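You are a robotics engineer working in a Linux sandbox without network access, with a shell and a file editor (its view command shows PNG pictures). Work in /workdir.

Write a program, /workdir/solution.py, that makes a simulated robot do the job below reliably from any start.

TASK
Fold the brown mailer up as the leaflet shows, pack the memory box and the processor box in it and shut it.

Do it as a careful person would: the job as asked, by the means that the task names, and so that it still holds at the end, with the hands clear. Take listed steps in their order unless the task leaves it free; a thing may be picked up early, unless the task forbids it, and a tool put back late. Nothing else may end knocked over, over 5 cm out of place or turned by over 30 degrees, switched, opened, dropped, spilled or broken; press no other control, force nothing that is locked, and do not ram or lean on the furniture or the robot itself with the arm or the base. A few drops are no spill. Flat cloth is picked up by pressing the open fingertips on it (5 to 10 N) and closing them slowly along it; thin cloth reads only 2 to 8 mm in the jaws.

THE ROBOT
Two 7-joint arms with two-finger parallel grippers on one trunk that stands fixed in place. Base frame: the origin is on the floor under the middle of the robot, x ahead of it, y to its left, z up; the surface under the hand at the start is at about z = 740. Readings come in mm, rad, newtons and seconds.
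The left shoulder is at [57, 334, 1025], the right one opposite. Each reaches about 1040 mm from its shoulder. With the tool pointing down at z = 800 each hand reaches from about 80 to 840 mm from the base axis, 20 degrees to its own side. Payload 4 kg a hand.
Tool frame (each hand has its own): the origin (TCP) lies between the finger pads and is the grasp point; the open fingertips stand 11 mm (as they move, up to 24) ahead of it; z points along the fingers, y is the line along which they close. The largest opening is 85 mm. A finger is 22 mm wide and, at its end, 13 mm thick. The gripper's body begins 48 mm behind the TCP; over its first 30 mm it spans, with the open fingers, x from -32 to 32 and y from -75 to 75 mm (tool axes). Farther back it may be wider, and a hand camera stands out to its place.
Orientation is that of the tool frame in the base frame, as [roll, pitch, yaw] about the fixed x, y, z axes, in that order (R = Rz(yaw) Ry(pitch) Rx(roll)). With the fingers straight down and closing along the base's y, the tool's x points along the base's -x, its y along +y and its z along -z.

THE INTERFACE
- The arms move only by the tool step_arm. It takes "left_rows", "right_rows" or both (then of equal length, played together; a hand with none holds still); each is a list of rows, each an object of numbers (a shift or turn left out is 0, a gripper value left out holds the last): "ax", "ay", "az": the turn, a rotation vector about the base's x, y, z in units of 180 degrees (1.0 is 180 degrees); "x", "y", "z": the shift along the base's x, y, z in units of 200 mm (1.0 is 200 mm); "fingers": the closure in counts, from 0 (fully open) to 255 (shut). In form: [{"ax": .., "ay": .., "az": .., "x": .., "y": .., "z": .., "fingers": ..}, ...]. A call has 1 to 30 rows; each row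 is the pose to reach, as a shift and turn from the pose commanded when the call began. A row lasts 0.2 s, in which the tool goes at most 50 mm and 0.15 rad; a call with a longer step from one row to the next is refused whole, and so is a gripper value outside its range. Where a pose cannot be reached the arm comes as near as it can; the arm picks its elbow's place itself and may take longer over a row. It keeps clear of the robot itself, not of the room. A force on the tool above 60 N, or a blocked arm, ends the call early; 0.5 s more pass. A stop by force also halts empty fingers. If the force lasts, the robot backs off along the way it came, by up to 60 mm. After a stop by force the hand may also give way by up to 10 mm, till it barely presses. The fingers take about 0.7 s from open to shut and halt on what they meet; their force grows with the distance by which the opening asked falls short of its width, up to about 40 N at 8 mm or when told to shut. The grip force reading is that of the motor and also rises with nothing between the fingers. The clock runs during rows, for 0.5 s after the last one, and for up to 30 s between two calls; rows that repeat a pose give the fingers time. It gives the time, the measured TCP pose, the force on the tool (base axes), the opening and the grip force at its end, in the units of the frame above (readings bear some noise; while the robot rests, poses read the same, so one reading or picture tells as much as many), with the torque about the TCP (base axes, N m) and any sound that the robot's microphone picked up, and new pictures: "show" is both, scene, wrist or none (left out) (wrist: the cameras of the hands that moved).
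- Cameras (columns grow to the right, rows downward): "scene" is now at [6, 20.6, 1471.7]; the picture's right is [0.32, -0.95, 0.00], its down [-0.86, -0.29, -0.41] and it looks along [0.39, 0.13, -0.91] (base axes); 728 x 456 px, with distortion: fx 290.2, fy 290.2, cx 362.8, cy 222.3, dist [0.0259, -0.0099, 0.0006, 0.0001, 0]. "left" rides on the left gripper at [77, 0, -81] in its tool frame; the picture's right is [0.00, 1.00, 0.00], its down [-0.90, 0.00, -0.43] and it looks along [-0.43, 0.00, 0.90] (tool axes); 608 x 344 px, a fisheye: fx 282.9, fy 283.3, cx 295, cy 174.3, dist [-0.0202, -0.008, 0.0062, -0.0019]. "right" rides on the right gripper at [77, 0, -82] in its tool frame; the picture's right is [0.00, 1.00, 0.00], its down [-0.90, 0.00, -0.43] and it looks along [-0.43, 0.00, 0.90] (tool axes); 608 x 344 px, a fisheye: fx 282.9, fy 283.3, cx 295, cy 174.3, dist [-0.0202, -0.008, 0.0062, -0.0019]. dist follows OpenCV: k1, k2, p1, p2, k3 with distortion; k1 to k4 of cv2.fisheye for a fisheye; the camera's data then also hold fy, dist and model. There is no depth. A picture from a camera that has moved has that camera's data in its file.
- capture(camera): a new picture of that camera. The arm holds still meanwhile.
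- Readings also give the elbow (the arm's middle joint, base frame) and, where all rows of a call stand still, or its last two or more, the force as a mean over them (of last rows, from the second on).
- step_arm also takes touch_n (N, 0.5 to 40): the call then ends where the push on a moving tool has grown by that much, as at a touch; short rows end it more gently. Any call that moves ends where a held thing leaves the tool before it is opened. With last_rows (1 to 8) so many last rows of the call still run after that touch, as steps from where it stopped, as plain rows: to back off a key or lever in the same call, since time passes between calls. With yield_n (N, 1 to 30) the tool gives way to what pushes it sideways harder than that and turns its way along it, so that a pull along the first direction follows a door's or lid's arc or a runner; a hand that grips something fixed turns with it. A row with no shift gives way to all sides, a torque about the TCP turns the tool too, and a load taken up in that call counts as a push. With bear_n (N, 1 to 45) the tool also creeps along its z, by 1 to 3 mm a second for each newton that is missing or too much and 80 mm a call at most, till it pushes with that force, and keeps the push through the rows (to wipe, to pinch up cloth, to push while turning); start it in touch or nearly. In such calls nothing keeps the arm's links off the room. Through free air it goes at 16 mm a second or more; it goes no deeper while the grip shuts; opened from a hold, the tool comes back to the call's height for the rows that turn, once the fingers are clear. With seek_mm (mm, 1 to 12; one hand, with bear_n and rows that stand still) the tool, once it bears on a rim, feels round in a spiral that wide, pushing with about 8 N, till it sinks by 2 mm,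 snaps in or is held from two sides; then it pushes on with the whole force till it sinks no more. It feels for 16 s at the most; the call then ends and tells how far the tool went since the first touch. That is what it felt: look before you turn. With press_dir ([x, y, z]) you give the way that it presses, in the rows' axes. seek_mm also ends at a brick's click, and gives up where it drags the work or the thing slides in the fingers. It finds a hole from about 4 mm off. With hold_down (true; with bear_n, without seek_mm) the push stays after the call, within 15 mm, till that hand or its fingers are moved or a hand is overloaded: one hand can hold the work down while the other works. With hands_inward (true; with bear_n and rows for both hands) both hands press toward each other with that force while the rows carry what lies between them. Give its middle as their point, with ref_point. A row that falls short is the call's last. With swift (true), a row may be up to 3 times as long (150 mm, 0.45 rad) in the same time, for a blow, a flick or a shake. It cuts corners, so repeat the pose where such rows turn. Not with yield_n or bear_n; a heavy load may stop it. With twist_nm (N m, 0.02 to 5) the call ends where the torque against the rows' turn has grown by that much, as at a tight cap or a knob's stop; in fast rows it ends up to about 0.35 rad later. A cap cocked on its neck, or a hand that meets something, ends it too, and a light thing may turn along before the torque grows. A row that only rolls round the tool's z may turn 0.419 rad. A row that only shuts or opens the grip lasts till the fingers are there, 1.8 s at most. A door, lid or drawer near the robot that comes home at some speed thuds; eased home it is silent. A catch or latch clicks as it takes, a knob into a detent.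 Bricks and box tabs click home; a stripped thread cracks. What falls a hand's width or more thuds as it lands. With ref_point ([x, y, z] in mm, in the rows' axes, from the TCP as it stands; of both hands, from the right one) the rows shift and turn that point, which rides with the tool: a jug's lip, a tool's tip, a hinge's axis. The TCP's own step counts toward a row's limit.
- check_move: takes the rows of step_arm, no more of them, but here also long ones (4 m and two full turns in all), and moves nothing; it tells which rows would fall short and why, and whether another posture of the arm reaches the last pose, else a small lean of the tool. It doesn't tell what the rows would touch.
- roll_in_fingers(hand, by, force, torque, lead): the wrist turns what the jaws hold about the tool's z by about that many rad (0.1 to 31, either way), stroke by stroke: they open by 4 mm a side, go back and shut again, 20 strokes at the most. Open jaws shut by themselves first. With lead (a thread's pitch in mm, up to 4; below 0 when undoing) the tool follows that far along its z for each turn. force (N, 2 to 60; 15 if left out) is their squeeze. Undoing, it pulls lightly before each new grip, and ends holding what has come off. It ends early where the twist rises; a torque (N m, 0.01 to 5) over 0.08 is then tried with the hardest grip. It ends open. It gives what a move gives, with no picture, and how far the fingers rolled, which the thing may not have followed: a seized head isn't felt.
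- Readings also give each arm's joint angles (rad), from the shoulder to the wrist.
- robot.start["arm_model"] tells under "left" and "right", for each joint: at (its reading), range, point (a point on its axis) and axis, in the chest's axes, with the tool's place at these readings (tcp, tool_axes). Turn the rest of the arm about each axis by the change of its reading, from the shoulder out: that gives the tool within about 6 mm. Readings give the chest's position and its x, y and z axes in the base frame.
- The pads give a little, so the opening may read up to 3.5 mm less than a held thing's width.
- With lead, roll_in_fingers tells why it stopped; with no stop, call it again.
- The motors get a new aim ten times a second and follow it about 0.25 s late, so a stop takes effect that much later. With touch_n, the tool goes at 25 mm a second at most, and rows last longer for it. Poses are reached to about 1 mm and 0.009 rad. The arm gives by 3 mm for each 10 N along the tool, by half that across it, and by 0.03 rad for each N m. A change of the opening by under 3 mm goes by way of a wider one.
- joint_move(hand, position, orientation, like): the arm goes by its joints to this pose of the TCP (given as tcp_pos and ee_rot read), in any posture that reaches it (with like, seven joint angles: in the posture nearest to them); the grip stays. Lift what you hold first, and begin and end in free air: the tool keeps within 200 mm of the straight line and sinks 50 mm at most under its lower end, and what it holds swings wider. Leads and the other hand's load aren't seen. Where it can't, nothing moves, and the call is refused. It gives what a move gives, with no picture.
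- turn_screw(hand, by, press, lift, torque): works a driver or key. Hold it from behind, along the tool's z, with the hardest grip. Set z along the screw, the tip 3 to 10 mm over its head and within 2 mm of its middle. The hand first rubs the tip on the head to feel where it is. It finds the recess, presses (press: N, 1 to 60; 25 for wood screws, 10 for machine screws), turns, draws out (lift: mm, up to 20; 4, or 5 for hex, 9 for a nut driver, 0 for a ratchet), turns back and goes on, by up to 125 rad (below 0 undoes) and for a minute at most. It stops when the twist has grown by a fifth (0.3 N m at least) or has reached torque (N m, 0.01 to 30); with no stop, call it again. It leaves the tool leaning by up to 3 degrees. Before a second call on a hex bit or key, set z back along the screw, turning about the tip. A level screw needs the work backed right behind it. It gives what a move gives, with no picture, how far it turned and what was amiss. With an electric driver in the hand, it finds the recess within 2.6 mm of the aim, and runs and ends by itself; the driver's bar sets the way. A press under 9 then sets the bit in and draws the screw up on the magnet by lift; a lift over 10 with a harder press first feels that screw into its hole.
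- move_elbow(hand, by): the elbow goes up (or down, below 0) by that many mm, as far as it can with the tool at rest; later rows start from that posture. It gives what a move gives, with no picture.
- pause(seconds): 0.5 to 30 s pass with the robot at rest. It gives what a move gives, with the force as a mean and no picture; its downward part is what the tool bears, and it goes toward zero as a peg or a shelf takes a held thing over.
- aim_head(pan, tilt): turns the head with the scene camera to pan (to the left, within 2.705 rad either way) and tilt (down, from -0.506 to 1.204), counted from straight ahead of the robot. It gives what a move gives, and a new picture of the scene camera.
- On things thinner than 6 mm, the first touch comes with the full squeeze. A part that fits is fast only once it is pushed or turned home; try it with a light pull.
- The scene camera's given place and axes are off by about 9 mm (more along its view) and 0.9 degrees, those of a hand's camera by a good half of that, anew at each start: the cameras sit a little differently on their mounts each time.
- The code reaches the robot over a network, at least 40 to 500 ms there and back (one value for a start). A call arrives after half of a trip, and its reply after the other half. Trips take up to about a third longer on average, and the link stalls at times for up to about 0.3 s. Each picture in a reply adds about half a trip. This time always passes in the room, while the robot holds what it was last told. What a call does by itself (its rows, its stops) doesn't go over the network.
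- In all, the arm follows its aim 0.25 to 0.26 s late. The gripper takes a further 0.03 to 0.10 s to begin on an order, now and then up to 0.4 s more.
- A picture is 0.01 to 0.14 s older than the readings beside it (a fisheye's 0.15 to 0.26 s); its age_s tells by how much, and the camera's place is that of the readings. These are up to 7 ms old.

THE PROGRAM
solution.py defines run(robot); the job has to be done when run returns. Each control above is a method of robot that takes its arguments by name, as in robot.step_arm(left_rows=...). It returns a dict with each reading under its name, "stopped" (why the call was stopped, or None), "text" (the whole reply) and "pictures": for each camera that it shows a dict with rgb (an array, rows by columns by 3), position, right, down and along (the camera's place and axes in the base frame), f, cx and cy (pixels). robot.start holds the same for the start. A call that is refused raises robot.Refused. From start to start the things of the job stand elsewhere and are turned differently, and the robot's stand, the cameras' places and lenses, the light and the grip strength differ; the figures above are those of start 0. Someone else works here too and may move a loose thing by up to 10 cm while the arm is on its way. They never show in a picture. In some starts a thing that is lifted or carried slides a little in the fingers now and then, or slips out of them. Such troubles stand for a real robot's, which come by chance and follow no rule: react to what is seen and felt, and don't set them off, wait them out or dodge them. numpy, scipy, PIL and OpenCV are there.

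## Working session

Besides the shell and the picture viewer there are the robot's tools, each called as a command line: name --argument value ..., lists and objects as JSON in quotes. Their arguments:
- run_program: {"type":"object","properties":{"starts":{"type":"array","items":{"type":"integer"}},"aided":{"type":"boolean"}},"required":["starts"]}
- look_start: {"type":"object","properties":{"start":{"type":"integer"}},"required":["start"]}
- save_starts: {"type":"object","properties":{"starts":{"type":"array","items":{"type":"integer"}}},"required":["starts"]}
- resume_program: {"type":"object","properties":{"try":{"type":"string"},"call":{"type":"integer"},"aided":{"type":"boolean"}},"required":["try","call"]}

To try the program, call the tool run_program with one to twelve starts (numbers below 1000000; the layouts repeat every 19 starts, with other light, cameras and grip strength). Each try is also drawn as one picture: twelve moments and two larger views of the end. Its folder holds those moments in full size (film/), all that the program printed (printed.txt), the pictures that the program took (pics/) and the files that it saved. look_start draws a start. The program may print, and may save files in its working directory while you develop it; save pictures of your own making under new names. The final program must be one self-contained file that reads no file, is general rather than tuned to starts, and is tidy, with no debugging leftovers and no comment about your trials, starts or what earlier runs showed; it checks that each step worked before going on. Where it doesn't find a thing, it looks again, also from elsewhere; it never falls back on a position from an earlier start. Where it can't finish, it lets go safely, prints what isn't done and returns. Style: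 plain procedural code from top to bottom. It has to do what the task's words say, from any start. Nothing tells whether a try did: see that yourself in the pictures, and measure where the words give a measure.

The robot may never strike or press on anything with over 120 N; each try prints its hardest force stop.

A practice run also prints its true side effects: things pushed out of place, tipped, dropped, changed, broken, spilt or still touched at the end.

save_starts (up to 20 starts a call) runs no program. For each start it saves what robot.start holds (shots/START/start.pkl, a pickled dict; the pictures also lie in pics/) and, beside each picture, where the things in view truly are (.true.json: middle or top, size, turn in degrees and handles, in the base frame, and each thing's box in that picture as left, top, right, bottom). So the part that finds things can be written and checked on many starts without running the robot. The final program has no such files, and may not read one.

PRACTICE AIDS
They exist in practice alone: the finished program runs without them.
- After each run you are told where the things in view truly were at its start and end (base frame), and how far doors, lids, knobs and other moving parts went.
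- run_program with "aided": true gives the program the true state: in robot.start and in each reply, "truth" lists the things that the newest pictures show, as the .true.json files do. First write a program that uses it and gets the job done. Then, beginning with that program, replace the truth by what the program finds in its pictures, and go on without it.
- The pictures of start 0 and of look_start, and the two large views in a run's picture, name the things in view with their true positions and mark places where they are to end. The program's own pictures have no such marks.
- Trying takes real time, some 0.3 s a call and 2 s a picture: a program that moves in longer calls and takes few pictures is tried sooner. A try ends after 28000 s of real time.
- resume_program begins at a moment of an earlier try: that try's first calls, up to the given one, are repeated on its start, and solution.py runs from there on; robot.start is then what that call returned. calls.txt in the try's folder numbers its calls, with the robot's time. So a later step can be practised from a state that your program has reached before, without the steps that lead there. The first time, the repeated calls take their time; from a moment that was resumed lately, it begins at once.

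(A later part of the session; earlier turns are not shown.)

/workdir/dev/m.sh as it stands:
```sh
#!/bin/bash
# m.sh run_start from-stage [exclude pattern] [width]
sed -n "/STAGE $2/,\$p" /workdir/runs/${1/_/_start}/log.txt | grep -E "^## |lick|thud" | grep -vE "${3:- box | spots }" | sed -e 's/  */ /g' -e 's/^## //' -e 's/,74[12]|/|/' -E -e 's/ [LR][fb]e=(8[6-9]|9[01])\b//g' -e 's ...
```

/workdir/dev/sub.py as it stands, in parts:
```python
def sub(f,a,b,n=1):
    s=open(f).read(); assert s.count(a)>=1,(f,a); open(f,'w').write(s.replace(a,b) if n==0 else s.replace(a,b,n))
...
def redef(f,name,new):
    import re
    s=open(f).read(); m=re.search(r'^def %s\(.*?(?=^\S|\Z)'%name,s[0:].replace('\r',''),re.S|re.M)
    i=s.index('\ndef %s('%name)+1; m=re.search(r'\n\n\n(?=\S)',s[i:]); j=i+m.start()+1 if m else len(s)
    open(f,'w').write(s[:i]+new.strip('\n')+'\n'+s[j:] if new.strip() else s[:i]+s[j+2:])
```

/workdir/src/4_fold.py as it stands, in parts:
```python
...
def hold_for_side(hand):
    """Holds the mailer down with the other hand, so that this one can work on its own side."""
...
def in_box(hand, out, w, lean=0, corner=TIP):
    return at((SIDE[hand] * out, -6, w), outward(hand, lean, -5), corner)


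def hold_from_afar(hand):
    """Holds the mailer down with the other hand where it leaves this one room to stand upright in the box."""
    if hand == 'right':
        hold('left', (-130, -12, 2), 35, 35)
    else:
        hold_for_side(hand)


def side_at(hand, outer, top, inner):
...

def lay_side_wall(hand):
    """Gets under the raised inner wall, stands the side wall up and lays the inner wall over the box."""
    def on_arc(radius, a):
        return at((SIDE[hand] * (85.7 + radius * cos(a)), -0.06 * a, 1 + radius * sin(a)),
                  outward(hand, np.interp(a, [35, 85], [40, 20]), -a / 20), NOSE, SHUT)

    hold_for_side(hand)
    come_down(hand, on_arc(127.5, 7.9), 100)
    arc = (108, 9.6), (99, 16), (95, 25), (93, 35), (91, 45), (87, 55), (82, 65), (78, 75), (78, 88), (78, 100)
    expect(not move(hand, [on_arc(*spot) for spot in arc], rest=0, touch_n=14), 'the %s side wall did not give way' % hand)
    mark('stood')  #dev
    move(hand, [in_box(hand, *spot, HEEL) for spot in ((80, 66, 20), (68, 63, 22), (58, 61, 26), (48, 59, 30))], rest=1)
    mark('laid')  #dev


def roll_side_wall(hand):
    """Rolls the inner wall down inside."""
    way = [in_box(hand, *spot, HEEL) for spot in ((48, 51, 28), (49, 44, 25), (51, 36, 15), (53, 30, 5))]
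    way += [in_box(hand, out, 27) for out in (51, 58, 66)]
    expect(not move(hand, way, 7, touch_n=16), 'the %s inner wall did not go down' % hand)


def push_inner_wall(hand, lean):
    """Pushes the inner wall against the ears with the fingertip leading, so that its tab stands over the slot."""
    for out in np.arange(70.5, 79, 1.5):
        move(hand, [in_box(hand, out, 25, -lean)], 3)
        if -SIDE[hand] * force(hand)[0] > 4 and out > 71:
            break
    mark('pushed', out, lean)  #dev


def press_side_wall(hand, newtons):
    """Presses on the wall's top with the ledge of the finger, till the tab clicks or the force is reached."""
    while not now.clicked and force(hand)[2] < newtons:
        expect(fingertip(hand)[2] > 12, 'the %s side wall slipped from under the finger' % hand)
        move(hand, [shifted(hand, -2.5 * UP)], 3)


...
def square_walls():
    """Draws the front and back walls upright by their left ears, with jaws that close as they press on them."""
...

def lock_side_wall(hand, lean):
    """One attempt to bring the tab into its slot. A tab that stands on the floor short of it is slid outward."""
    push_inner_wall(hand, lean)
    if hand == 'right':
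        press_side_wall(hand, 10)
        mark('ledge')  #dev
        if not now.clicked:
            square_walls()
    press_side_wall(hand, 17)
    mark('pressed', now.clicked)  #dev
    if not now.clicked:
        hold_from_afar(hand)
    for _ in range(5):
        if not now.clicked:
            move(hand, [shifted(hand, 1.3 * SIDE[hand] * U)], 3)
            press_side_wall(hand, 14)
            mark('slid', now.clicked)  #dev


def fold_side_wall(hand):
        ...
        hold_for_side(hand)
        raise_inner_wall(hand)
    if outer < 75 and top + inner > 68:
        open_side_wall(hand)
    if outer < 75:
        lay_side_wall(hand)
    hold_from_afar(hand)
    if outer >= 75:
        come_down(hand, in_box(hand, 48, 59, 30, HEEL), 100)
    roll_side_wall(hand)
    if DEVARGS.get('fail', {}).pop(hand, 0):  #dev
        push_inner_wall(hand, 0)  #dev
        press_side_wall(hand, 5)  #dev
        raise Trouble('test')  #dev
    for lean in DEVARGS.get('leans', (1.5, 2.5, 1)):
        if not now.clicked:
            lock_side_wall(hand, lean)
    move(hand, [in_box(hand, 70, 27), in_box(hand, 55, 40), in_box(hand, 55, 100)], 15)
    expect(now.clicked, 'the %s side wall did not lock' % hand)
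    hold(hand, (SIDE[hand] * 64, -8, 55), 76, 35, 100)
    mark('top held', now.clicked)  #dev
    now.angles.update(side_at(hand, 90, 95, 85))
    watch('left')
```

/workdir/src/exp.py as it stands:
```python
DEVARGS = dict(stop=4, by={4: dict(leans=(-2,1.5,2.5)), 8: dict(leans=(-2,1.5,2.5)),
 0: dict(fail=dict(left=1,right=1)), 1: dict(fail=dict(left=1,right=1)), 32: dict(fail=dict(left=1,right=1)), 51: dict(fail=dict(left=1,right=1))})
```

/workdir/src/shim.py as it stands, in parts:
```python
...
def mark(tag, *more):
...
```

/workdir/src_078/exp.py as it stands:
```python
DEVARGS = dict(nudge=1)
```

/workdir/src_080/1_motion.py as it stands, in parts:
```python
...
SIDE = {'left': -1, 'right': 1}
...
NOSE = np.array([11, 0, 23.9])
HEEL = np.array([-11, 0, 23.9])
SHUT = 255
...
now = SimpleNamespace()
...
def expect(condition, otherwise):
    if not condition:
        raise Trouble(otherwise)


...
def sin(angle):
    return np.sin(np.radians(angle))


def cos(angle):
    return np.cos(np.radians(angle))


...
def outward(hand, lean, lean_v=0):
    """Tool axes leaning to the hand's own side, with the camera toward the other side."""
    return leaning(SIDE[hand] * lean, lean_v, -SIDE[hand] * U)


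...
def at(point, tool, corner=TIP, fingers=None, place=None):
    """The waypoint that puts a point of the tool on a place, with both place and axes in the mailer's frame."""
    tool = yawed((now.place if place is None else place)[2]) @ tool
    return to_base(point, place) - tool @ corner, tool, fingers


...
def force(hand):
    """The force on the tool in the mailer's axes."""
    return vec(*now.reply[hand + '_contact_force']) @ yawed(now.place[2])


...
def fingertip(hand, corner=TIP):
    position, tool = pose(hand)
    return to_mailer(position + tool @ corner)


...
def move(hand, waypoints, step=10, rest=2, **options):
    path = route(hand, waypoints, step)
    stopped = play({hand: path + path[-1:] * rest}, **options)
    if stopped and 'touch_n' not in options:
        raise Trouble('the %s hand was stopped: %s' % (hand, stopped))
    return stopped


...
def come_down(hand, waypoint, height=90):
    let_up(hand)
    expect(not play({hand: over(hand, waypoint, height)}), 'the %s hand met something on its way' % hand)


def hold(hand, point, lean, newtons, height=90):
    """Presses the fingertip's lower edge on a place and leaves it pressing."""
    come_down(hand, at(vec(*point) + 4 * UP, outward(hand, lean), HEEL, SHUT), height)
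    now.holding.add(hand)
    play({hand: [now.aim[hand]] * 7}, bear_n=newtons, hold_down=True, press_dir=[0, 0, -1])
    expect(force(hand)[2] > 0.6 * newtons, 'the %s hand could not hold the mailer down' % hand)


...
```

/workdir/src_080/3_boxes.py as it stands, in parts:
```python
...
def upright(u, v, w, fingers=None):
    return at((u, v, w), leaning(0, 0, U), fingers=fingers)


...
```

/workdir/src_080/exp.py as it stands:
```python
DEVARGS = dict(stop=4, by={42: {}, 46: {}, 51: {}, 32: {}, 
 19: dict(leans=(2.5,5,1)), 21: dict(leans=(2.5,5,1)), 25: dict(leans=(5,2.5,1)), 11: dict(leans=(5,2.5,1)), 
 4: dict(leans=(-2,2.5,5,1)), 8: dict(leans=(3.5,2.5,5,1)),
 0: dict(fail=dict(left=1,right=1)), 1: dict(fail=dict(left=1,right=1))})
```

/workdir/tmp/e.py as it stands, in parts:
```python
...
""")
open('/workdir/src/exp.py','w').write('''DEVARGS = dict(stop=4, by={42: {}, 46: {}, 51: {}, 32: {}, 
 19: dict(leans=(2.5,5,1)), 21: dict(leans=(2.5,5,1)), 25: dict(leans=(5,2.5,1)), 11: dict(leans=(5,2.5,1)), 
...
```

```bash
cd /workdir; for s in 0 32; do echo "=== $s"; bash dev/m.sh 081_$s 2 'arc|raised|ear over|STAGE' 150 | head -28; done
```

```text
=== 0
[181] SEEN right 0.85 (420,-128,-91) err(0,-0,-0) Riw=23/23
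[184] stood L[-3.8 -4.1 28.4] (420,-129|-91,0) F=80 B=80 Lid=8 Row=64 Rwt=11 Riw=78
[186] laid L[-3.7 -2.7 28.8] (420,-129|-91,0) F=80 B=80 Lid=8 Rwt=10 Riw=86
[193] pushed 72.0 0 L[-5.7 -3.7 34. ] R[-6.8 1.3 -0.7] (420,-129|-91,0) F=81 Rwt=53 Riw=126
[196] TROUBLE test L[-5.4 -2.6 33.3] R[-5.9 -0.5 5.2] (420,-129|-91,0) F=81 B=81 Rwt=54 Riw=125
[202] SEEN right 0.93 (415,-137,-94) err(1,1,0) Row=50/51 Rwt=23/26 Riw=61/72
[207] flat L[-5. -4.7 34.7] (415,-138|-94,0) Lwt=4 Rwt=8 Riw=-8
[213] SEEN right 0.93 (415,-138,-94) err(0,0,0) Row=8/8 Rwt=8/16 Riw=26/12
[218] SEEN right 0.87 (415,-138,-94) err(0,-0,0) Riw=23/12
[221] stood L[-6.6 -5.2 28.6] (415,-139|-94,0) F=81 B=81 Lid=8 Row=57 Rwt=34 Riw=63
[223] laid L[-6.3 -5.2 28.3] (415,-139|-94,0) F=81 B=81 Lid=8 Row=23 Rwt=23 Riw=29
[234] pushed 78.0 1.5 L[-5.6 -5.3 34.5] (416,-139|-94,0) F=81 Lwt=4 Rfe=81 Row=23 Rwt=23 Riw=28
[241] TROUBLE the right side wall slipped from under the finger L[-5. -4.9 34.6] (416,-139|-94,0) F=82 B=81 Lwt=4 Rfe=79 Row=23 Rwt=23 Riw=28
[247] SEEN right 0.93 (416,-138,-94) err(0,1,0)/79 Row=27/23 Rwt=14/23 Riw=31/28
[252] SEEN right 0.90 (416,-139,-94) err(0,0,0)/79
[255] stood L[-5.8 -3.7 29.6] (416,-140|-94,0) F=81 B=81 Lid=8 Rfe=82 Row=58 Rwt=33 Riw=61
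[257] laid L[-5.6 -4.9 29.9] (416,-140|-94,0) F=81 B=81 Lid=8 Row=23 Rwt=23 Riw=29
[268] pushed 78.0 1.5 L[-5.7 -5.2 34. ] (416,-140|-94,0) F=81 Lwt=4 Rfe=82 Row=23 Rwt=23 Riw=28
[275] TROUBLE the right side wall slipped from under the finger L[-5.6 -4.8 34.6] (417,-140|-94,0) F=82 B=81 Lwt=4 Rfe=80 Row=23 Rwt=23 Riw=28
[281] SEEN right 0.93 (417,-139,-94) err(1,1,-1)/80 Row=27/23 Rwt=14/23 Riw=32/28
[286] SEEN right 0.87 (417,-140,-94) err(0,0,0)/80 Rwt=14/23
[289] stood L[-6.3 -5.4 29.3] (417,-141|-94,0) F=82 B=81 Lid=8 Rfe=83 Row=59 Rwt=33 Riw=60
[291] laid L[-5.8 -6.3 30.7] (417,-141|-94,0) F=81 B=81 Lid=8 Row=23 Rwt=23 Riw=28
[302] pushed 78.0 1.5 L[-6.7 -5.3 35.9] (418,-141|-94,0) F=81 Lwt=4 Rfe=82 Row=23 Rwt=23 Riw=28
[308] TROUBLE the right side wall slipped from under the finger L[-6. -4.8 35.8] (418,-141|-93,0) F=82 B=81 Lwt=4 Rfe=81 Row=23 Rwt=23 Riw=28
[314] SEEN right 0.93 (418,-141,-94) err(0,0,-1)/80 Row=27/23 Rwt=13/23 Riw=32/28
[319] SEEN right 0.89 (418,-141,-94) err(0,1,-1)/80 Rwt=13/23
[322] stood L[-6.9 -5.9 29.4] (418,-142|-94,0) F=82 B=81 Lid=8 Rfe=83 Row=60 Rwt=33 Riw=60
=== 32
[200] SEEN right 0.86 (413,-129,-88) err(-0,1,-0) Riw=23/23
[203] stood L[-5.2 -3.4 29.9] (413,-130|-88,0) F=81 B=80 Lid=7 Lfe=83 Row=62 Rwt=13 Riw=77
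[205] laid L[-4.3 -2.8 30.7] (413,-130|-88,0) F=81 B=80 Lid=7 Lfe=83 Rwt=12
[212] pushed 72.0 0 L[-4.5 -3.8 34.9] R[-5.3 -0.1 0.2] (414,-130|-88,0) F=81 B=80 Lfe=83 Rwt=54 Riw=126
[216] TROUBLE test L[-4. -3. 34.] R[-7.3 -1.8 8.7] (414,-130|-88,0) F=81 B=81 Lfe=83 Rwt=55 Riw=124
[222] SEEN right 0.93 (409,-136,-90) err(0,0,-0) Row=50/52 Rwt=29/28 Riw=61/72
[227] flat L[-6.5 -4.8 34.5] (410,-136|-90,0) Lfe=83 Rwt=9 Riw=-10
[233] SEEN right 0.92 (410,-135,-90) err(-0,0,-0) Row=9/9 Rwt=4/18 Riw=27/10
[238] SEEN right 0.81 (410,-136,-90) err(0,0,-0) Riw=26/10
[241] stood L[-5.6 -5.4 31. ] (410,-136|-90,0) F=81 B=81 Lid=6 Lfe=83 Row=60 Rwt=35 Riw=57
[243] laid L[-6.5 -4.2 29.6] (410,-137|-90,0) F=81 B=81 Lid=6 Lfe=83 Row=23 Rwt=25 Riw=26
[254] pushed 78.0 1.5 L[-5.9 -5.4 34. ] (411,-137|-90,0) F=81 Lfe=83 Rfe=80 Row=23 Rwt=25 Riw=26
[261] TROUBLE the right side wall slipped from under the finger L[-5.1 -3. 34.4] (411,-137|-90,0) F=82 B=81 Lfe=83 Rfe=80 Row=23 Rwt=25 Riw=26
[267] SEEN right 0.92 (411,-137,-90) err(-0,0,-0) Row=26/23 Rwt=11/25 Riw=34/26
[272] SEEN right 0.86 (411,-137,-90) err(-0,-0,-0) Rwt=11/25 Riw=33/26
[275] stood L[-6.4 -4. 29. ] (411,-138|-90,0) F=81 B=81 Lid=6 Lfe=83 Rfe=82 Row=59 Rwt=36 Riw=58
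[277] laid L[-6.1 -4.2 29.1] (411,-138|-90,0) F=81 B=81 Lid=6 Lfe=83 Row=24 Rwt=25 Riw=27
[288] pushed 78.0 1.5 L[-5.6 -3.6 34.7] (412,-138|-90,0) F=81 Lfe=83 Rfe=82 Row=24 Rwt=25 Riw=26
[295] TROUBLE the right side wall slipped from under the finger L[-5. -3.7 34.5] R[-0. 2.5 2.7] (412,-138|-90,0) F=82 B=81 Lfe=83 Rfe=79 Row=24 Rwt=25
[301] SEEN right 0.93 (412,-138,-90) err(-0,0,-0)/78 Row=28/24 Rwt=11/25 Riw=34/26
[306] SEEN right 0.84 (412,-138,-90) err(0,1,-0)/78 Rwt=10/25 Riw=33/26
[309] stood L[-6.9 -5.2 30.8] (412,-139|-90,0) F=81 B=81 Lid=6 Lfe=83 Rfe=83 Row=61 Rwt=35 Riw=57
[311] laid L[-6. -5.9 31. ] (413,-139|-90,0) F=81 B=81 Lid=6 Lfe=83 Row=25 Rwt=25 Riw=26
[322] pushed 78.0 1.5 L[-5.3 -4.7 35. ] (413,-139|-90,0) F=81 Lfe=83 Rfe=81 Row=25 Rwt=25 Riw=26
[329] TROUBLE the right side wall slipped from under the finger L[-5.1 -3.6 34.6] (413,-139|-90,0) F=81 B=81 Lfe=83 Rfe=79 Row=25 Rwt=25 Riw=26
[335] SEEN right 0.92 (413,-139,-90) err(-0,0,-0)/79 Row=29/24 Rwt=10/25 Riw=34/26
[340] SEEN right 0.84 (413,-139,-90) err(-0,-0,-0)/79 Rwt=10/25 Riw=34/26
[343] stood L[-6.2 -4.3 29.5] (413,-140|-90,0) F=80 B=81 Lid=6 Lfe=83 Rfe=83 Row=61 Rwt=35 Riw=57
```

```bash
cd /workdir; cp -r src src_081; python3 - <<'EOF'
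import sys; sys.path.insert(0,'dev')
from sub import *
redef(F,'lay_side_wall','''
def lay_side_wall(hand):
    """Gets under the raised inner wall and stands the side wall up. The fingertip's lower edge then takes over,
    nearer to the crease, where it draws the outer wall upright as it lays the inner wall over the box."""
    def on_arc(radius, a):
        return at((SIDE[hand] * (85.7 + radius * cos(a)), -0.06 * a, 1 + radius * sin(a)), outward(hand, 40, -a / 20), NOSE, SHUT)

    hold_for_side(hand)
    come_down(hand, on_arc(127.5, 7.9), 100)
    arc = (108, 9.6), (99, 16), (95, 25), (93, 35), (91, 45), (87, 55), (83, 65), (80, 75), (79, 85)
    way = [on_arc(*spot) for spot in arc] + [in_box(hand, 100, 65, 40, HEEL)]
    expect(not move(hand, way, rest=0, touch_n=14), 'the %s side wall did not give way' % hand)
    mark('stood')  #dev
    move(hand, [in_box(hand, *spot, HEEL) for spot in ((86, 65.5, 40), (74, 64.5, 38), (63, 62.5, 34), (54, 59, 30))], rest=1)
    mark('laid')  #dev
''')
sub(F,"((48, 51, 28), (49, 44, 25), (51, 36, 15), (53, 30, 5))","((51, 52, 28), (50, 45, 25), (51, 36, 15), (53, 30, 5))")
sub(F,"in_box(hand, 48, 59, 30, HEEL)","in_box(hand, 54, 59, 30, HEEL)")
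sub(F,'''            break
    mark('pushed', out, lean)  #dev
''','''            break
    mark('pushed', out, lean)  #dev
    expect(-SIDE[hand] * force(hand)[0] > 2, 'the %s inner wall is not in the box' % hand)
''')
redef(F,'lock_side_wall','''
def lock_side_wall(hand, lean):
    """One attempt to bring the tab into its slot. The first wall goes home only when the front and back stand upright."""
    hold_from_afar(hand)
    push_inner_wall(hand, lean)
    if hand == 'right':
        press_side_wall(hand, 10)
        mark('ledge')  #dev
        if not now.clicked:
            square_walls()
    press_side_wall(hand, 19)
    mark('pressed', now.clicked)  #dev
''')
redef(F,'hold_from_afar','''
def hold_from_afar(hand):
    """Holds the mailer down with the other hand where it leaves this one room to stand upright in the box."""
    if hand == 'left':
        hold_for_side(hand)
    elif 'left' not in now.holding or fingertip('left')[0] > -100:
        hold('left', (-130, -12, 2), 35, 35)
''')
sub(F,"DEVARGS.get('leans', (1.5, 2.5, 1))","1.5, 2, 1, 2.5")
open('src/exp.py','w').write('''DEVARGS = dict(stop=4, by={s: dict(fail=dict(left=1,right=1)) for s in (0, 1, 32, 51, 44, 6)})
''')
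EOF
bash dev/b.sh; sed -n '/^def fold_side_wall/,$p' src/4_fold.py
```

```text
def fold_side_wall(hand):
    if hand not in now.ears_in:
        fold_ears(hand)
    outer, top, inner = (now.angles[name] for name in side_at(hand, 0, 0, 0))
    now.clicked = False
    now.second_look = hand, {}, side_at(hand, 45, 30, 60), side_at(hand, 88, 55, 75)
    if outer + top + inner < 22:
        hold_for_side(hand)
        raise_inner_wall(hand)
    if outer < 75 and top + inner > 68:
        open_side_wall(hand)
    if outer < 75:
        lay_side_wall(hand)
    hold_from_afar(hand)
    if outer >= 75:
        come_down(hand, in_box(hand, 54, 59, 30, HEEL), 100)
    roll_side_wall(hand)
    if DEVARGS.get('fail', {}).pop(hand, 0):  #dev
        push_inner_wall(hand, 0)  #dev
        press_side_wall(hand, 5)  #dev
        raise Trouble('test')  #dev
    for lean in 1.5, 2, 1, 2.5:
        if not now.clicked:
            lock_side_wall(hand, lean)
    move(hand, [in_box(hand, 70, 27), in_box(hand, 55, 40), in_box(hand, 55, 100)], 15)
    expect(now.clicked, 'the %s side wall did not lock' % hand)
    hold(hand, (SIDE[hand] * 64, -8, 55), 76, 35, 100)
    mark('top held', now.clicked)  #dev
    now.angles.update(side_at(hand, 90, 95, 85))
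    watch('left')
```

run_program --starts '[25,4,2,3,5,7,0,1,32,6]' --aided true

```text
start 25: the program ran to its end; ended at 621 s after 321 calls; force stops 0; side effects: mailer right roll is still touched; picture: runs/082_start25/film.png
truly, at the start (base frame, mm): brown mailer middle [384.0, -249.0, 741.0], turned -125.0 degrees; memory box middle [255.0, 42.0, 748.0], turned 73.0 degrees; brown mailer inside top [387.0, -252.0, 742.0], turned -125.0 degrees; processor box middle [402.0, 45.0, 748.0], turned 69.0 degrees; brown mailer right lid wing middle [458.0, -420.0, 741.0], turned to 0.0 degrees (shut 90.0, open 0.0); brown mailer right back ear middle [387.0, -380.0, 741.0], turned to 0.0 degrees (shut 90.0, open 0.0); brown mailer lid middle [513.0, -339.0, 741.0], turned to -0.0 degrees (shut 90.0, open 0.0); brown mailer back wall middle [449.0, -294.0, 741.0], turned to 0.0 degrees (shut 90.0, open 0.0); brown mailer right outer wall middle [319.0, -343.0, 741.0], turned to 0.0 degrees (shut 90.0, open 0.0); brown mailer right wall top middle [302.0, -368.0, 741.0], turned to -0.0 degrees (shut 90.0, open 0.0); brown mailer right inner wall middle [285.0, -392.0, 741.0], turned to -0.0 degrees (shut 90.0, open 0.0); brown mailer tuck flap middle [574.0, -381.0, 741.0], turned to -0.0 degrees (shut 90.0, open 0.0); rubber stamp middle [635.0, 115.0, 779.0], turned -100.0 degrees; leaflet middle [719.0, -184.0, 873.0], turned -89.0 degrees; brown mailer left inner wall middle [483.0, -106.0, 741.0], turned to -0.0 degrees (shut 90.0, open 0.0); brown mailer right front ear middle [260.0, -292.0, 741.0], turned to -0.0 degrees (shut 90.0, open 0.0)
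truly, at the end (base frame, mm): brown mailer middle [405.0, -128.0, 741.0], turned -94.0 degrees; memory box middle [296.0, 173.0, 748.0], turned 73.0 degrees; brown mailer inside top [409.0, -128.0, 742.0], turned -94.0 degrees; processor box middle [543.0, 126.0, 748.0], turned 69.0 degrees; brown mailer right wall top middle [400.0, -210.0, 797.0], turned to 97.2 degrees (shut 90.0, open 0.0); brown mailer right inner wall middle [400.0, -208.0, 769.0], turned to 83.2 degrees (shut 90.0, open 0.0); brown mailer right outer wall middle [400.0, -213.0, 769.0], turned to 90.5 degrees (shut 90.0, open 0.0); brown mailer right front ear middle [369.0, -209.0, 769.0], turned to 90.1 degrees (shut 90.0, open 0.0); brown mailer right back ear middle [431.0, -213.0, 769.0], turned to 90.1 degrees (shut 90.0, open 0.0); brown mailer right lid wing middle [455.0, -229.0, 848.0], turned to 0.1 degrees (shut 90.0, open 0.0); brown mailer front wall middle [352.0, -124.0, 769.0], turned to 85.4 degrees (shut 90.0, open 0.0); brown mailer left lid wing middle [468.0, -33.0, 848.0], turned to -1.3 degrees (shut 90.0, open 0.0); brown mailer back wall middle [458.0, -131.0, 769.0], turned to 85.3 degrees (shut 90.0, open 0.0); brown mailer lid middle [461.0, -131.0, 847.0], turned to 3.8 degrees (shut 90.0, open 0.0); brown mailer left wall top middle [410.0, -44.0, 797.0], turned to 95.3 degrees (shut 90.0, open 0.0); brown mailer left outer wall middle [410.0, -42.0, 769.0], turned to 89.5 degrees (shut 90.0, open 0.0)
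truly, parts that move: brown mailer right lid wing turns from 90 (shut) to 0 (open) degrees: 0 at the start, 0 to 0.2 on the way, 0.1 at the end; brown mailer right back ear turns from 90 (shut) to 0 (open) degrees: 0 at the start, -5.6 to 146.7 on the way, 90.1 at the end; brown mailer lid turns from 90 (shut) to 0 (open) degrees: -0 at the start, -0.1 to 19.5 on the way, 3.8 at the end; brown mailer back wall turns from 90 (shut) to 0 (open) degrees: 0 at the start, 0 to 148.2 on the way, 85.3 at the end; brown mailer right outer wall turns from 90 (shut) to 0 (open) degrees: 0 at the start, -0.2 to 90.6 on the way, 90.5 at the end; brown mailer right wall top turns from 90 (shut) to 0 (open) degrees: -0 at the start, -0.2 to 97.2 on the way, 97.2 at the end; brown mailer right inner wall turns from 90 (shut) to 0 (open) degrees: -0 at the start, -0 to 128.7 on the way, 83.2 at the end; brown mailer tuck flap turns from 90 (shut) to 0 (open) degrees: -0 at the start, -74.8 to 101.9 on the way, -19.5 at the end
The mailer is folded, packed and shut.

start 4: the program ran to its end; ended at 598 s after 304 calls; force stops 0; side effects: mailer right roll is still touched; picture: runs/082_start4/film.png
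truly, at the start (base frame, mm): brown mailer middle [385.0, -75.0, 741.0], turned -95.0 degrees; memory box middle [566.0, 289.0, 748.0], turned 109.0 degrees; brown mailer inside top [389.0, -75.0, 742.0], turned -95.0 degrees; processor box middle [592.0, 172.0, 748.0], turned -65.0 degrees; key switch middle [451.0, 424.0, 756.0], turned -90.0 degrees; key switch middle [495.0, 424.0, 756.0], turned -90.0 degrees; key switch middle [407.0, 424.0, 756.0], turned -90.0 degrees; key switch middle [539.0, 424.0, 756.0], turned -90.0 degrees; switch holder middle [473.0, 445.0, 747.0], turned -90.0 degrees; key switch middle [451.0, 466.0, 756.0], turned -90.0 degrees; key switch middle [495.0, 466.0, 756.0], turned -90.0 degrees; key switch middle [407.0, 466.0, 756.0], turned -90.0 degrees; key switch middle [539.0, 466.0, 756.0], turned -90.0 degrees; brown mailer back wall middle [464.0, -82.0, 741.0], turned to -0.0 degrees (shut 90.0, open 0.0); brown mailer right back ear middle [453.0, -187.0, 741.0], turned to 0.0 degrees (shut 90.0, open 0.0); brown mailer lid middle [541.0, -88.0, 741.0], turned to -0.0 degrees (shut 90.0, open 0.0)
truly, at the end (base frame, mm): brown mailer middle [450.0, -131.0, 741.0], turned -95.0 degrees; memory box middle [566.0, 289.0, 748.0], turned 109.0 degrees; brown mailer inside top [454.0, -132.0, 742.0], turned -95.0 degrees; processor box middle [592.0, 172.0, 748.0], turned -65.0 degrees; brown mailer right wall top middle [442.0, -214.0, 797.0], turned to 97.2 degrees (shut 90.0, open 0.0); brown mailer right outer wall middle [442.0, -216.0, 769.0], turned to 90.4 degrees (shut 90.0, open 0.0); brown mailer right inner wall middle [442.0, -212.0, 769.0], turned to 83.2 degrees (shut 90.0, open 0.0); brown mailer right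 front ear middle [412.0, -212.0, 768.0], turned to 90.0 degrees (shut 90.0, open 0.0); brown mailer right back ear middle [470.0, -217.0, 767.0], turned to 90.0 degrees (shut 90.0, open 0.0); brown mailer right lid wing middle [485.0, -233.0, 848.0], turned to 0.1 degrees (shut 90.0, open 0.0); brown mailer left lid wing middle [503.0, -37.0, 848.0], turned to -1.4 degrees (shut 90.0, open 0.0); brown mailer front wall middle [397.0, -127.0, 769.0], turned to 86.9 degrees (shut 90.0, open 0.0); brown mailer lid middle [494.0, -135.0, 847.0], turned to 4.9 degrees (shut 90.0, open 0.0); brown mailer back wall middle [500.0, -136.0, 769.0], turned to 91.0 degrees (shut 90.0, open 0.0); brown mailer left wall top middle [457.0, -48.0, 797.0], turned to 95.6 degrees (shut 90.0, open 0.0); brown mailer left outer wall middle [457.0, -46.0, 769.0], turned to 89.5 degrees (shut 90.0, open 0.0)
truly, parts that move: brown mailer back wall turns from 90 (shut) to 0 (open) degrees: -0 at the start, -0 to 147.9 on the way, 91 at the end; brown mailer right back ear turns from 90 (shut) to 0 (open) degrees: 0 at the start, -1.3 to 146.8 on the way, 90 at the end; brown mailer lid turns from 90 (shut) to 0 (open) degrees: -0 at the start, -0.1 to 21.6 on the way, 4.9 at the end; brown mailer right inner wall turns from 90 (shut) to 0 (open) degrees: -0 at the start, -0 to 128.8 on the way, 83.2 at the end; brown mailer right wall top turns from 90 (shut) to 0 (open) degrees: -0 at the start, -0.2 to 97.2 on the way, 97.2 at the end; brown mailer front wall turns from 90 (shut) to 0 (open) degrees: -0 at the start, -0 to 151.7 on the way, 86.9 at the end; brown mailer right outer wall turns from 90 (shut) to 0 (open) degrees: -0 at the start, -0.2 to 90.6 on the way, 90.4 at the end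; brown mailer left outer wall turns from 90 (shut) to 0 (open) degrees: -0 at the start, -0.5 to 90.6 on the way, 89.5 at the end
The mailer is folded, packed and shut.

start 2: the program ran to its end; ended at 571 s after 283 calls; force stops 0; side effects: mailer right roll is still touched; picture: runs/082_start2/film.png
truly, at the start (base frame, mm): brown mailer middle [535.0, -241.0, 741.0], turned -107.0 degrees; memory box middle [461.0, 62.0, 748.0], turned -97.0 degrees; brown mailer inside top [538.0, -243.0, 742.0], turned -107.0 degrees; processor box middle [625.0, -34.0, 750.0], turned -143.0 degrees; key switch middle [545.0, 224.0, 756.0], turned -90.0 degrees; key switch middle [501.0, 224.0, 756.0], turned -90.0 degrees; key switch middle [589.0, 224.0, 756.0], turned -90.0 degrees; key switch middle [457.0, 224.0, 756.0], turned -90.0 degrees; switch holder middle [523.0, 245.0, 747.0], turned -90.0 degrees; key switch middle [545.0, 266.0, 756.0], turned -90.0 degrees; key switch middle [501.0, 266.0, 756.0], turned -90.0 degrees; key switch middle [589.0, 266.0, 756.0], turned -90.0 degrees; key switch middle [457.0, 266.0, 756.0], turned -90.0 degrees; brown mailer left inner wall middle [586.0, -75.0, 741.0], turned to -0.0 degrees (shut 90.0, open 0.0); brown mailer right inner wall middle [483.0, -408.0, 741.0], turned to -0.0 degrees (shut 90.0, open 0.0); brown mailer right wall top middle [492.0, -379.0, 741.0], turned to -0.0 degrees (shut 90.0, open 0.0)
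truly, at the end (base frame, mm): brown mailer middle [481.0, -132.0, 741.0], turned -93.0 degrees; memory box middle [694.0, 236.0, 748.0], turned -98.0 degrees; brown mailer inside top [485.0, -132.0, 742.0], turned -93.0 degrees; processor box middle [697.0, 120.0, 748.0], turned -142.0 degrees; brown mailer right wall top middle [478.0, -214.0, 797.0], turned to 97.3 degrees (shut 90.0, open 0.0); brown mailer right inner wall middle [478.0, -213.0, 769.0], turned to 83.2 degrees (shut 90.0, open 0.0); brown mailer right outer wall middle [478.0, -217.0, 769.0], turned to 90.4 degrees (shut 90.0, open 0.0); brown mailer right front ear middle [447.0, -214.0, 769.0], turned to 90.1 degrees (shut 90.0, open 0.0); brown mailer right back ear middle [508.0, -216.0, 769.0], turned to 90.0 degrees (shut 90.0, open 0.0); brown mailer right lid wing middle [529.0, -232.0, 848.0], turned to 0.2 degrees (shut 90.0, open 0.0); brown mailer front wall middle [428.0, -129.0, 769.0], turned to 85.6 degrees (shut 90.0, open 0.0); brown mailer left lid wing middle [539.0, -36.0, 848.0], turned to -1.2 degrees (shut 90.0, open 0.0); brown mailer back wall middle [534.0, -134.0, 769.0], turned to 86.5 degrees (shut 90.0, open 0.0); brown mailer lid middle [534.0, -134.0, 847.0], turned to 5.7 degrees (shut 90.0, open 0.0); brown mailer left wall top middle [485.0, -48.0, 797.0], turned to 95.6 degrees (shut 90.0, open 0.0); brown mailer left outer wall middle [485.0, -46.0, 769.0], turned to 89.5 degrees (shut 90.0, open 0.0)
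truly, parts that move: brown mailer left inner wall turns from 90 (shut) to 0 (open) degrees: -0 at the start, -0 to 135.2 on the way, 83.5 at the end; brown mailer right inner wall turns from 90 (shut) to 0 (open) degrees: -0 at the start, -0 to 129.6 on the way, 83.2 at the end; brown mailer right wall top turns from 90 (shut) to 0 (open) degrees: -0 at the start, -0.2 to 97.3 on the way, 97.3 at the end; brown mailer right outer wall turns from 90 (shut) to 0 (open) degrees: -0 at the start, -0.2 to 90.5 on the way, 90.4 at the end; brown mailer right front ear turns from 90 (shut) to 0 (open) degrees: -0 at the start, -25.2 to 149.2 on the way, 90.1 at the end; brown mailer right back ear turns from 90 (shut) to 0 (open) degrees: 0 at the start, -5.7 to 146.7 on the way, 90 at the end; brown mailer front wall turns from 90 (shut) to 0 (open) degrees: -0 at the start, -0 to 151.5 on the way, 85.6 at the end; brown mailer back wall turns from 90 (shut) to 0 (open) degrees: 0 at the start, 0 to 148.2 on the way, 86.5 at the end
The mailer is folded, packed and shut.

start 3: the program ran to its end; ended at 666 s after 325 calls; force stops 0; side effects: mailer right roll is still touched; picture: runs/082_start3/film.png
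truly, at the start (base frame, mm): brown mailer middle [448.0, -145.0, 741.0], turned 166.0 degrees; memory box middle [324.0, 71.0, 748.0], turned 5.0 degrees; brown mailer inside top [447.0, -149.0, 742.0], turned 166.0 degrees; processor box middle [430.0, 112.0, 748.0], turned 155.0 degrees; key switch middle [489.0, 274.0, 756.0], turned -90.0 degrees; key switch middle [445.0, 274.0, 756.0], turned -90.0 degrees; brown mailer left back ear middle [532.0, -246.0, 741.0], turned to 0.0 degrees (shut 90.0, open 0.0); key switch middle [489.0, 316.0, 756.0], turned -90.0 degrees; brown mailer back wall middle [429.0, -222.0, 741.0], turned to -0.0 degrees (shut 90.0, open 0.0); key switch middle [401.0, 274.0, 756.0], turned -90.0 degrees; brown mailer left lid wing middle [505.0, -323.0, 741.0], turned to 0.0 degrees (shut 90.0, open 0.0); key switch middle [445.0, 316.0, 756.0], turned -90.0 degrees; brown mailer lid middle [410.0, -297.0, 741.0], turned to -0.0 degrees (shut 90.0, open 0.0); switch holder middle [423.0, 295.0, 747.0], turned -90.0 degrees; brown mailer left outer wall middle [559.0, -173.0, 741.0], turned to -0.0 degrees (shut 90.0, open 0.0); rubber stamp middle [685.0, 115.0, 779.0], turned -100.0 degrees
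truly, at the end (base frame, mm): brown mailer middle [396.0, -131.0, 741.0], turned -94.0 degrees; memory box middle [596.0, 260.0, 748.0], turned 6.0 degrees; brown mailer inside top [400.0, -131.0, 742.0], turned -94.0 degrees; processor box middle [582.0, 145.0, 748.0], turned 154.0 degrees; brown mailer right wall top middle [390.0, -213.0, 797.0], turned to 97.2 degrees (shut 90.0, open 0.0); brown mailer right inner wall middle [390.0, -211.0, 769.0], turned to 83.3 degrees (shut 90.0, open 0.0); brown mailer right outer wall middle [390.0, -216.0, 769.0], turned to 90.4 degrees (shut 90.0, open 0.0); brown mailer right front ear middle [362.0, -212.0, 767.0], turned to 90.0 degrees (shut 90.0, open 0.0); brown mailer right back ear middle [420.0, -216.0, 768.0], turned to 90.0 degrees (shut 90.0, open 0.0); brown mailer right lid wing middle [441.0, -233.0, 848.0], turned to 0.2 degrees (shut 90.0, open 0.0); brown mailer front wall middle [346.0, -127.0, 769.0], turned to 91.3 degrees (shut 90.0, open 0.0); brown mailer left lid wing middle [457.0, -37.0, 848.0], turned to -1.3 degrees (shut 90.0, open 0.0); brown mailer lid middle [449.0, -135.0, 847.0], turned to 4.9 degrees (shut 90.0, open 0.0); brown mailer back wall middle [449.0, -135.0, 769.0], turned to 86.7 degrees (shut 90.0, open 0.0); brown mailer left wall top middle [403.0, -47.0, 797.0], turned to 95.6 degrees (shut 90.0, open 0.0); brown mailer left outer wall middle [403.0, -45.0, 769.0], turned to 89.5 degrees (shut 90.0, open 0.0)
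truly, parts that move: brown mailer left back ear turns from 90 (shut) to 0 (open) degrees: 0 at the start, -17.8 to 148.3 on the way, 89.4 at the end; brown mailer back wall turns from 90 (shut) to 0 (open) degrees: -0 at the start, -0.1 to 148.5 on the way, 86.7 at the end; brown mailer left lid wing turns from 90 (shut) to 0 (open) degrees: 0 at the start, -1.4 to 0.4 on the way, -1.3 at the end; brown mailer lid turns from 90 (shut) to 0 (open) degrees: -0 at the start, -0.2 to 20.3 on the way, 4.9 at the end; brown mailer left outer wall turns from 90 (shut) to 0 (open) degrees: -0 at the start, -0.6 to 90.6 on the way, 89.5 at the end; brown mailer left wall top turns from 90 (shut) to 0 (open) degrees: -0 at the start, -0.3 to 97 on the way, 95.6 at the end; brown mailer tuck flap turns from 90 (shut) to 0 (open) degrees: -0 at the start, -76.2 to 102.8 on the way, -19.1 at the end; brown mailer right lid wing turns from 90 (shut) to 0 (open) degrees: 0 at the start, 0 to 0.4 on the way, 0.2 at the end
The mailer is folded, packed and shut.

start 5: the program ran to its end; ended at 639 s after 314 calls; force stops 0; side effects: mailer right roll is still touched; picture: runs/082_start5/film.png
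truly, at the start (base frame, mm): brown mailer middle [529.0, -91.0, 741.0], turned 83.0 degrees; memory box middle [392.0, 112.0, 748.0], turned 77.0 degrees; brown mailer inside top [525.0, -90.0, 742.0], turned 83.0 degrees; processor box middle [517.0, 202.0, 748.0], turned -149.0 degrees; key switch middle [495.0, 324.0, 756.0], turned -90.0 degrees; key switch middle [539.0, 324.0, 756.0], turned -90.0 degrees; key switch middle [451.0, 324.0, 756.0], turned -90.0 degrees; key switch middle [407.0, 324.0, 756.0], turned -90.0 degrees; switch holder middle [473.0, 345.0, 747.0], turned -90.0 degrees; key switch middle [495.0, 366.0, 756.0], turned -90.0 degrees; key switch middle [539.0, 366.0, 756.0], turned -90.0 degrees; brown mailer left outer wall middle [514.0, -204.0, 741.0], turned to -0.0 degrees (shut 90.0, open 0.0); key switch middle [451.0, 366.0, 756.0], turned -90.0 degrees; brown mailer left wall top middle [510.0, -234.0, 741.0], turned to -0.0 degrees (shut 90.0, open 0.0); brown mailer left back ear middle [439.0, -185.0, 741.0], turned to 0.0 degrees (shut 90.0, open 0.0); brown mailer left front ear middle [592.0, -205.0, 741.0], turned to -0.0 degrees (shut 90.0, open 0.0)
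truly, at the end (base frame, mm): brown mailer middle [413.0, -133.0, 741.0], turned -91.0 degrees; memory box middle [382.0, 177.0, 748.0], turned 77.0 degrees; brown mailer inside top [417.0, -133.0, 742.0], turned -91.0 degrees; processor box middle [517.0, 202.0, 748.0], turned -149.0 degrees; brown mailer right wall top middle [412.0, -216.0, 797.0], turned to 97.1 degrees (shut 90.0, open 0.0); brown mailer right inner wall middle [412.0, -214.0, 769.0], turned to 83.3 degrees (shut 90.0, open 0.0); brown mailer right outer wall middle [412.0, -219.0, 769.0], turned to 90.4 degrees (shut 90.0, open 0.0); brown mailer right front ear middle [381.0, -216.0, 769.0], turned to 90.0 degrees (shut 90.0, open 0.0); brown mailer right back ear middle [442.0, -217.0, 768.0], turned to 90.0 degrees (shut 90.0, open 0.0); brown mailer right lid wing middle [462.0, -232.0, 848.0], turned to 0.3 degrees (shut 90.0, open 0.0); brown mailer left lid wing middle [465.0, -35.0, 848.0], turned to -1.2 degrees (shut 90.0, open 0.0); brown mailer front wall middle [360.0, -132.0, 769.0], turned to 86.3 degrees (shut 90.0, open 0.0); brown mailer lid middle [463.0, -134.0, 847.0], turned to 4.6 degrees (shut 90.0, open 0.0); brown mailer back wall middle [465.0, -134.0, 769.0], turned to 88.0 degrees (shut 90.0, open 0.0); brown mailer left wall top middle [414.0, -49.0, 797.0], turned to 95.6 degrees (shut 90.0, open 0.0); brown mailer left outer wall middle [414.0, -47.0, 769.0], turned to 89.5 degrees (shut 90.0, open 0.0)
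truly, parts that move: brown mailer left outer wall turns from 90 (shut) to 0 (open) degrees: -0 at the start, -0.9 to 90.6 on the way, 89.5 at the end; brown mailer left wall top turns from 90 (shut) to 0 (open) degrees: -0 at the start, -0.2 to 97.3 on the way, 95.6 at the end; brown mailer left back ear turns from 90 (shut) to 0 (open) degrees: 0 at the start, -17.2 to 151.6 on the way, 89.4 at the end; brown mailer left front ear turns from 90 (shut) to 0 (open) degrees: -0 at the start, -27 to 147.8 on the way, 89.4 at the end; brown mailer front wall turns from 90 (shut) to 0 (open) degrees: 0 at the start, -0.3 to 152.1 on the way, 86.3 at the end; brown mailer back wall turns from 90 (shut) to 0 (open) degrees: -0 at the start, -0.1 to 148.2 on the way, 88 at the end; brown mailer left inner wall turns from 90 (shut) to 0 (open) degrees: -0 at the start, -0 to 138.1 on the way, 83.6 at the end; brown mailer left lid wing turns from 90 (shut) to 0 (open) degrees: 0 at the start, -2.5 to 0.3 on the way, -1.2 at the end
The mailer is folded, packed and shut.

start 7: the program ran to its end; ended at 608 s after 286 calls; force stops 0; side effects: mailer right roll is still touched; picture: runs/082_start7/film.png
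truly, at the start (base frame, mm): brown mailer middle [443.0, -113.0, 741.0], turned 139.0 degrees; memory box middle [333.0, 119.0, 748.0], turned -119.0 degrees; brown mailer inside top [441.0, -116.0, 742.0], turned 139.0 degrees; processor box middle [467.0, 187.0, 748.0], turned 117.0 degrees; brown mailer left outer wall middle [529.0, -188.0, 741.0], turned to -0.0 degrees (shut 90.0, open 0.0); brown mailer left wall top middle [552.0, -207.0, 741.0], turned to -0.0 degrees (shut 90.0, open 0.0); brown mailer left back ear middle [473.0, -241.0, 741.0], turned to 0.0 degrees (shut 90.0, open 0.0); brown mailer left inner wall middle [575.0, -227.0, 741.0], turned to -0.0 degrees (shut 90.0, open 0.0); brown mailer left front ear middle [574.0, -124.0, 741.0], turned to -0.0 degrees (shut 90.0, open 0.0); key switch middle [489.0, 324.0, 756.0], turned -90.0 degrees; brown mailer back wall middle [391.0, -173.0, 741.0], turned to -0.0 degrees (shut 90.0, open 0.0); brown mailer front wall middle [495.0, -54.0, 741.0], turned to 0.0 degrees (shut 90.0, open 0.0); key switch middle [445.0, 324.0, 756.0], turned -90.0 degrees; brown mailer left lid wing middle [414.0, -297.0, 741.0], turned to 0.0 degrees (shut 90.0, open 0.0); key switch middle [401.0, 324.0, 756.0], turned -90.0 degrees; rubber stamp middle [685.0, 165.0, 779.0], turned -100.0 degrees
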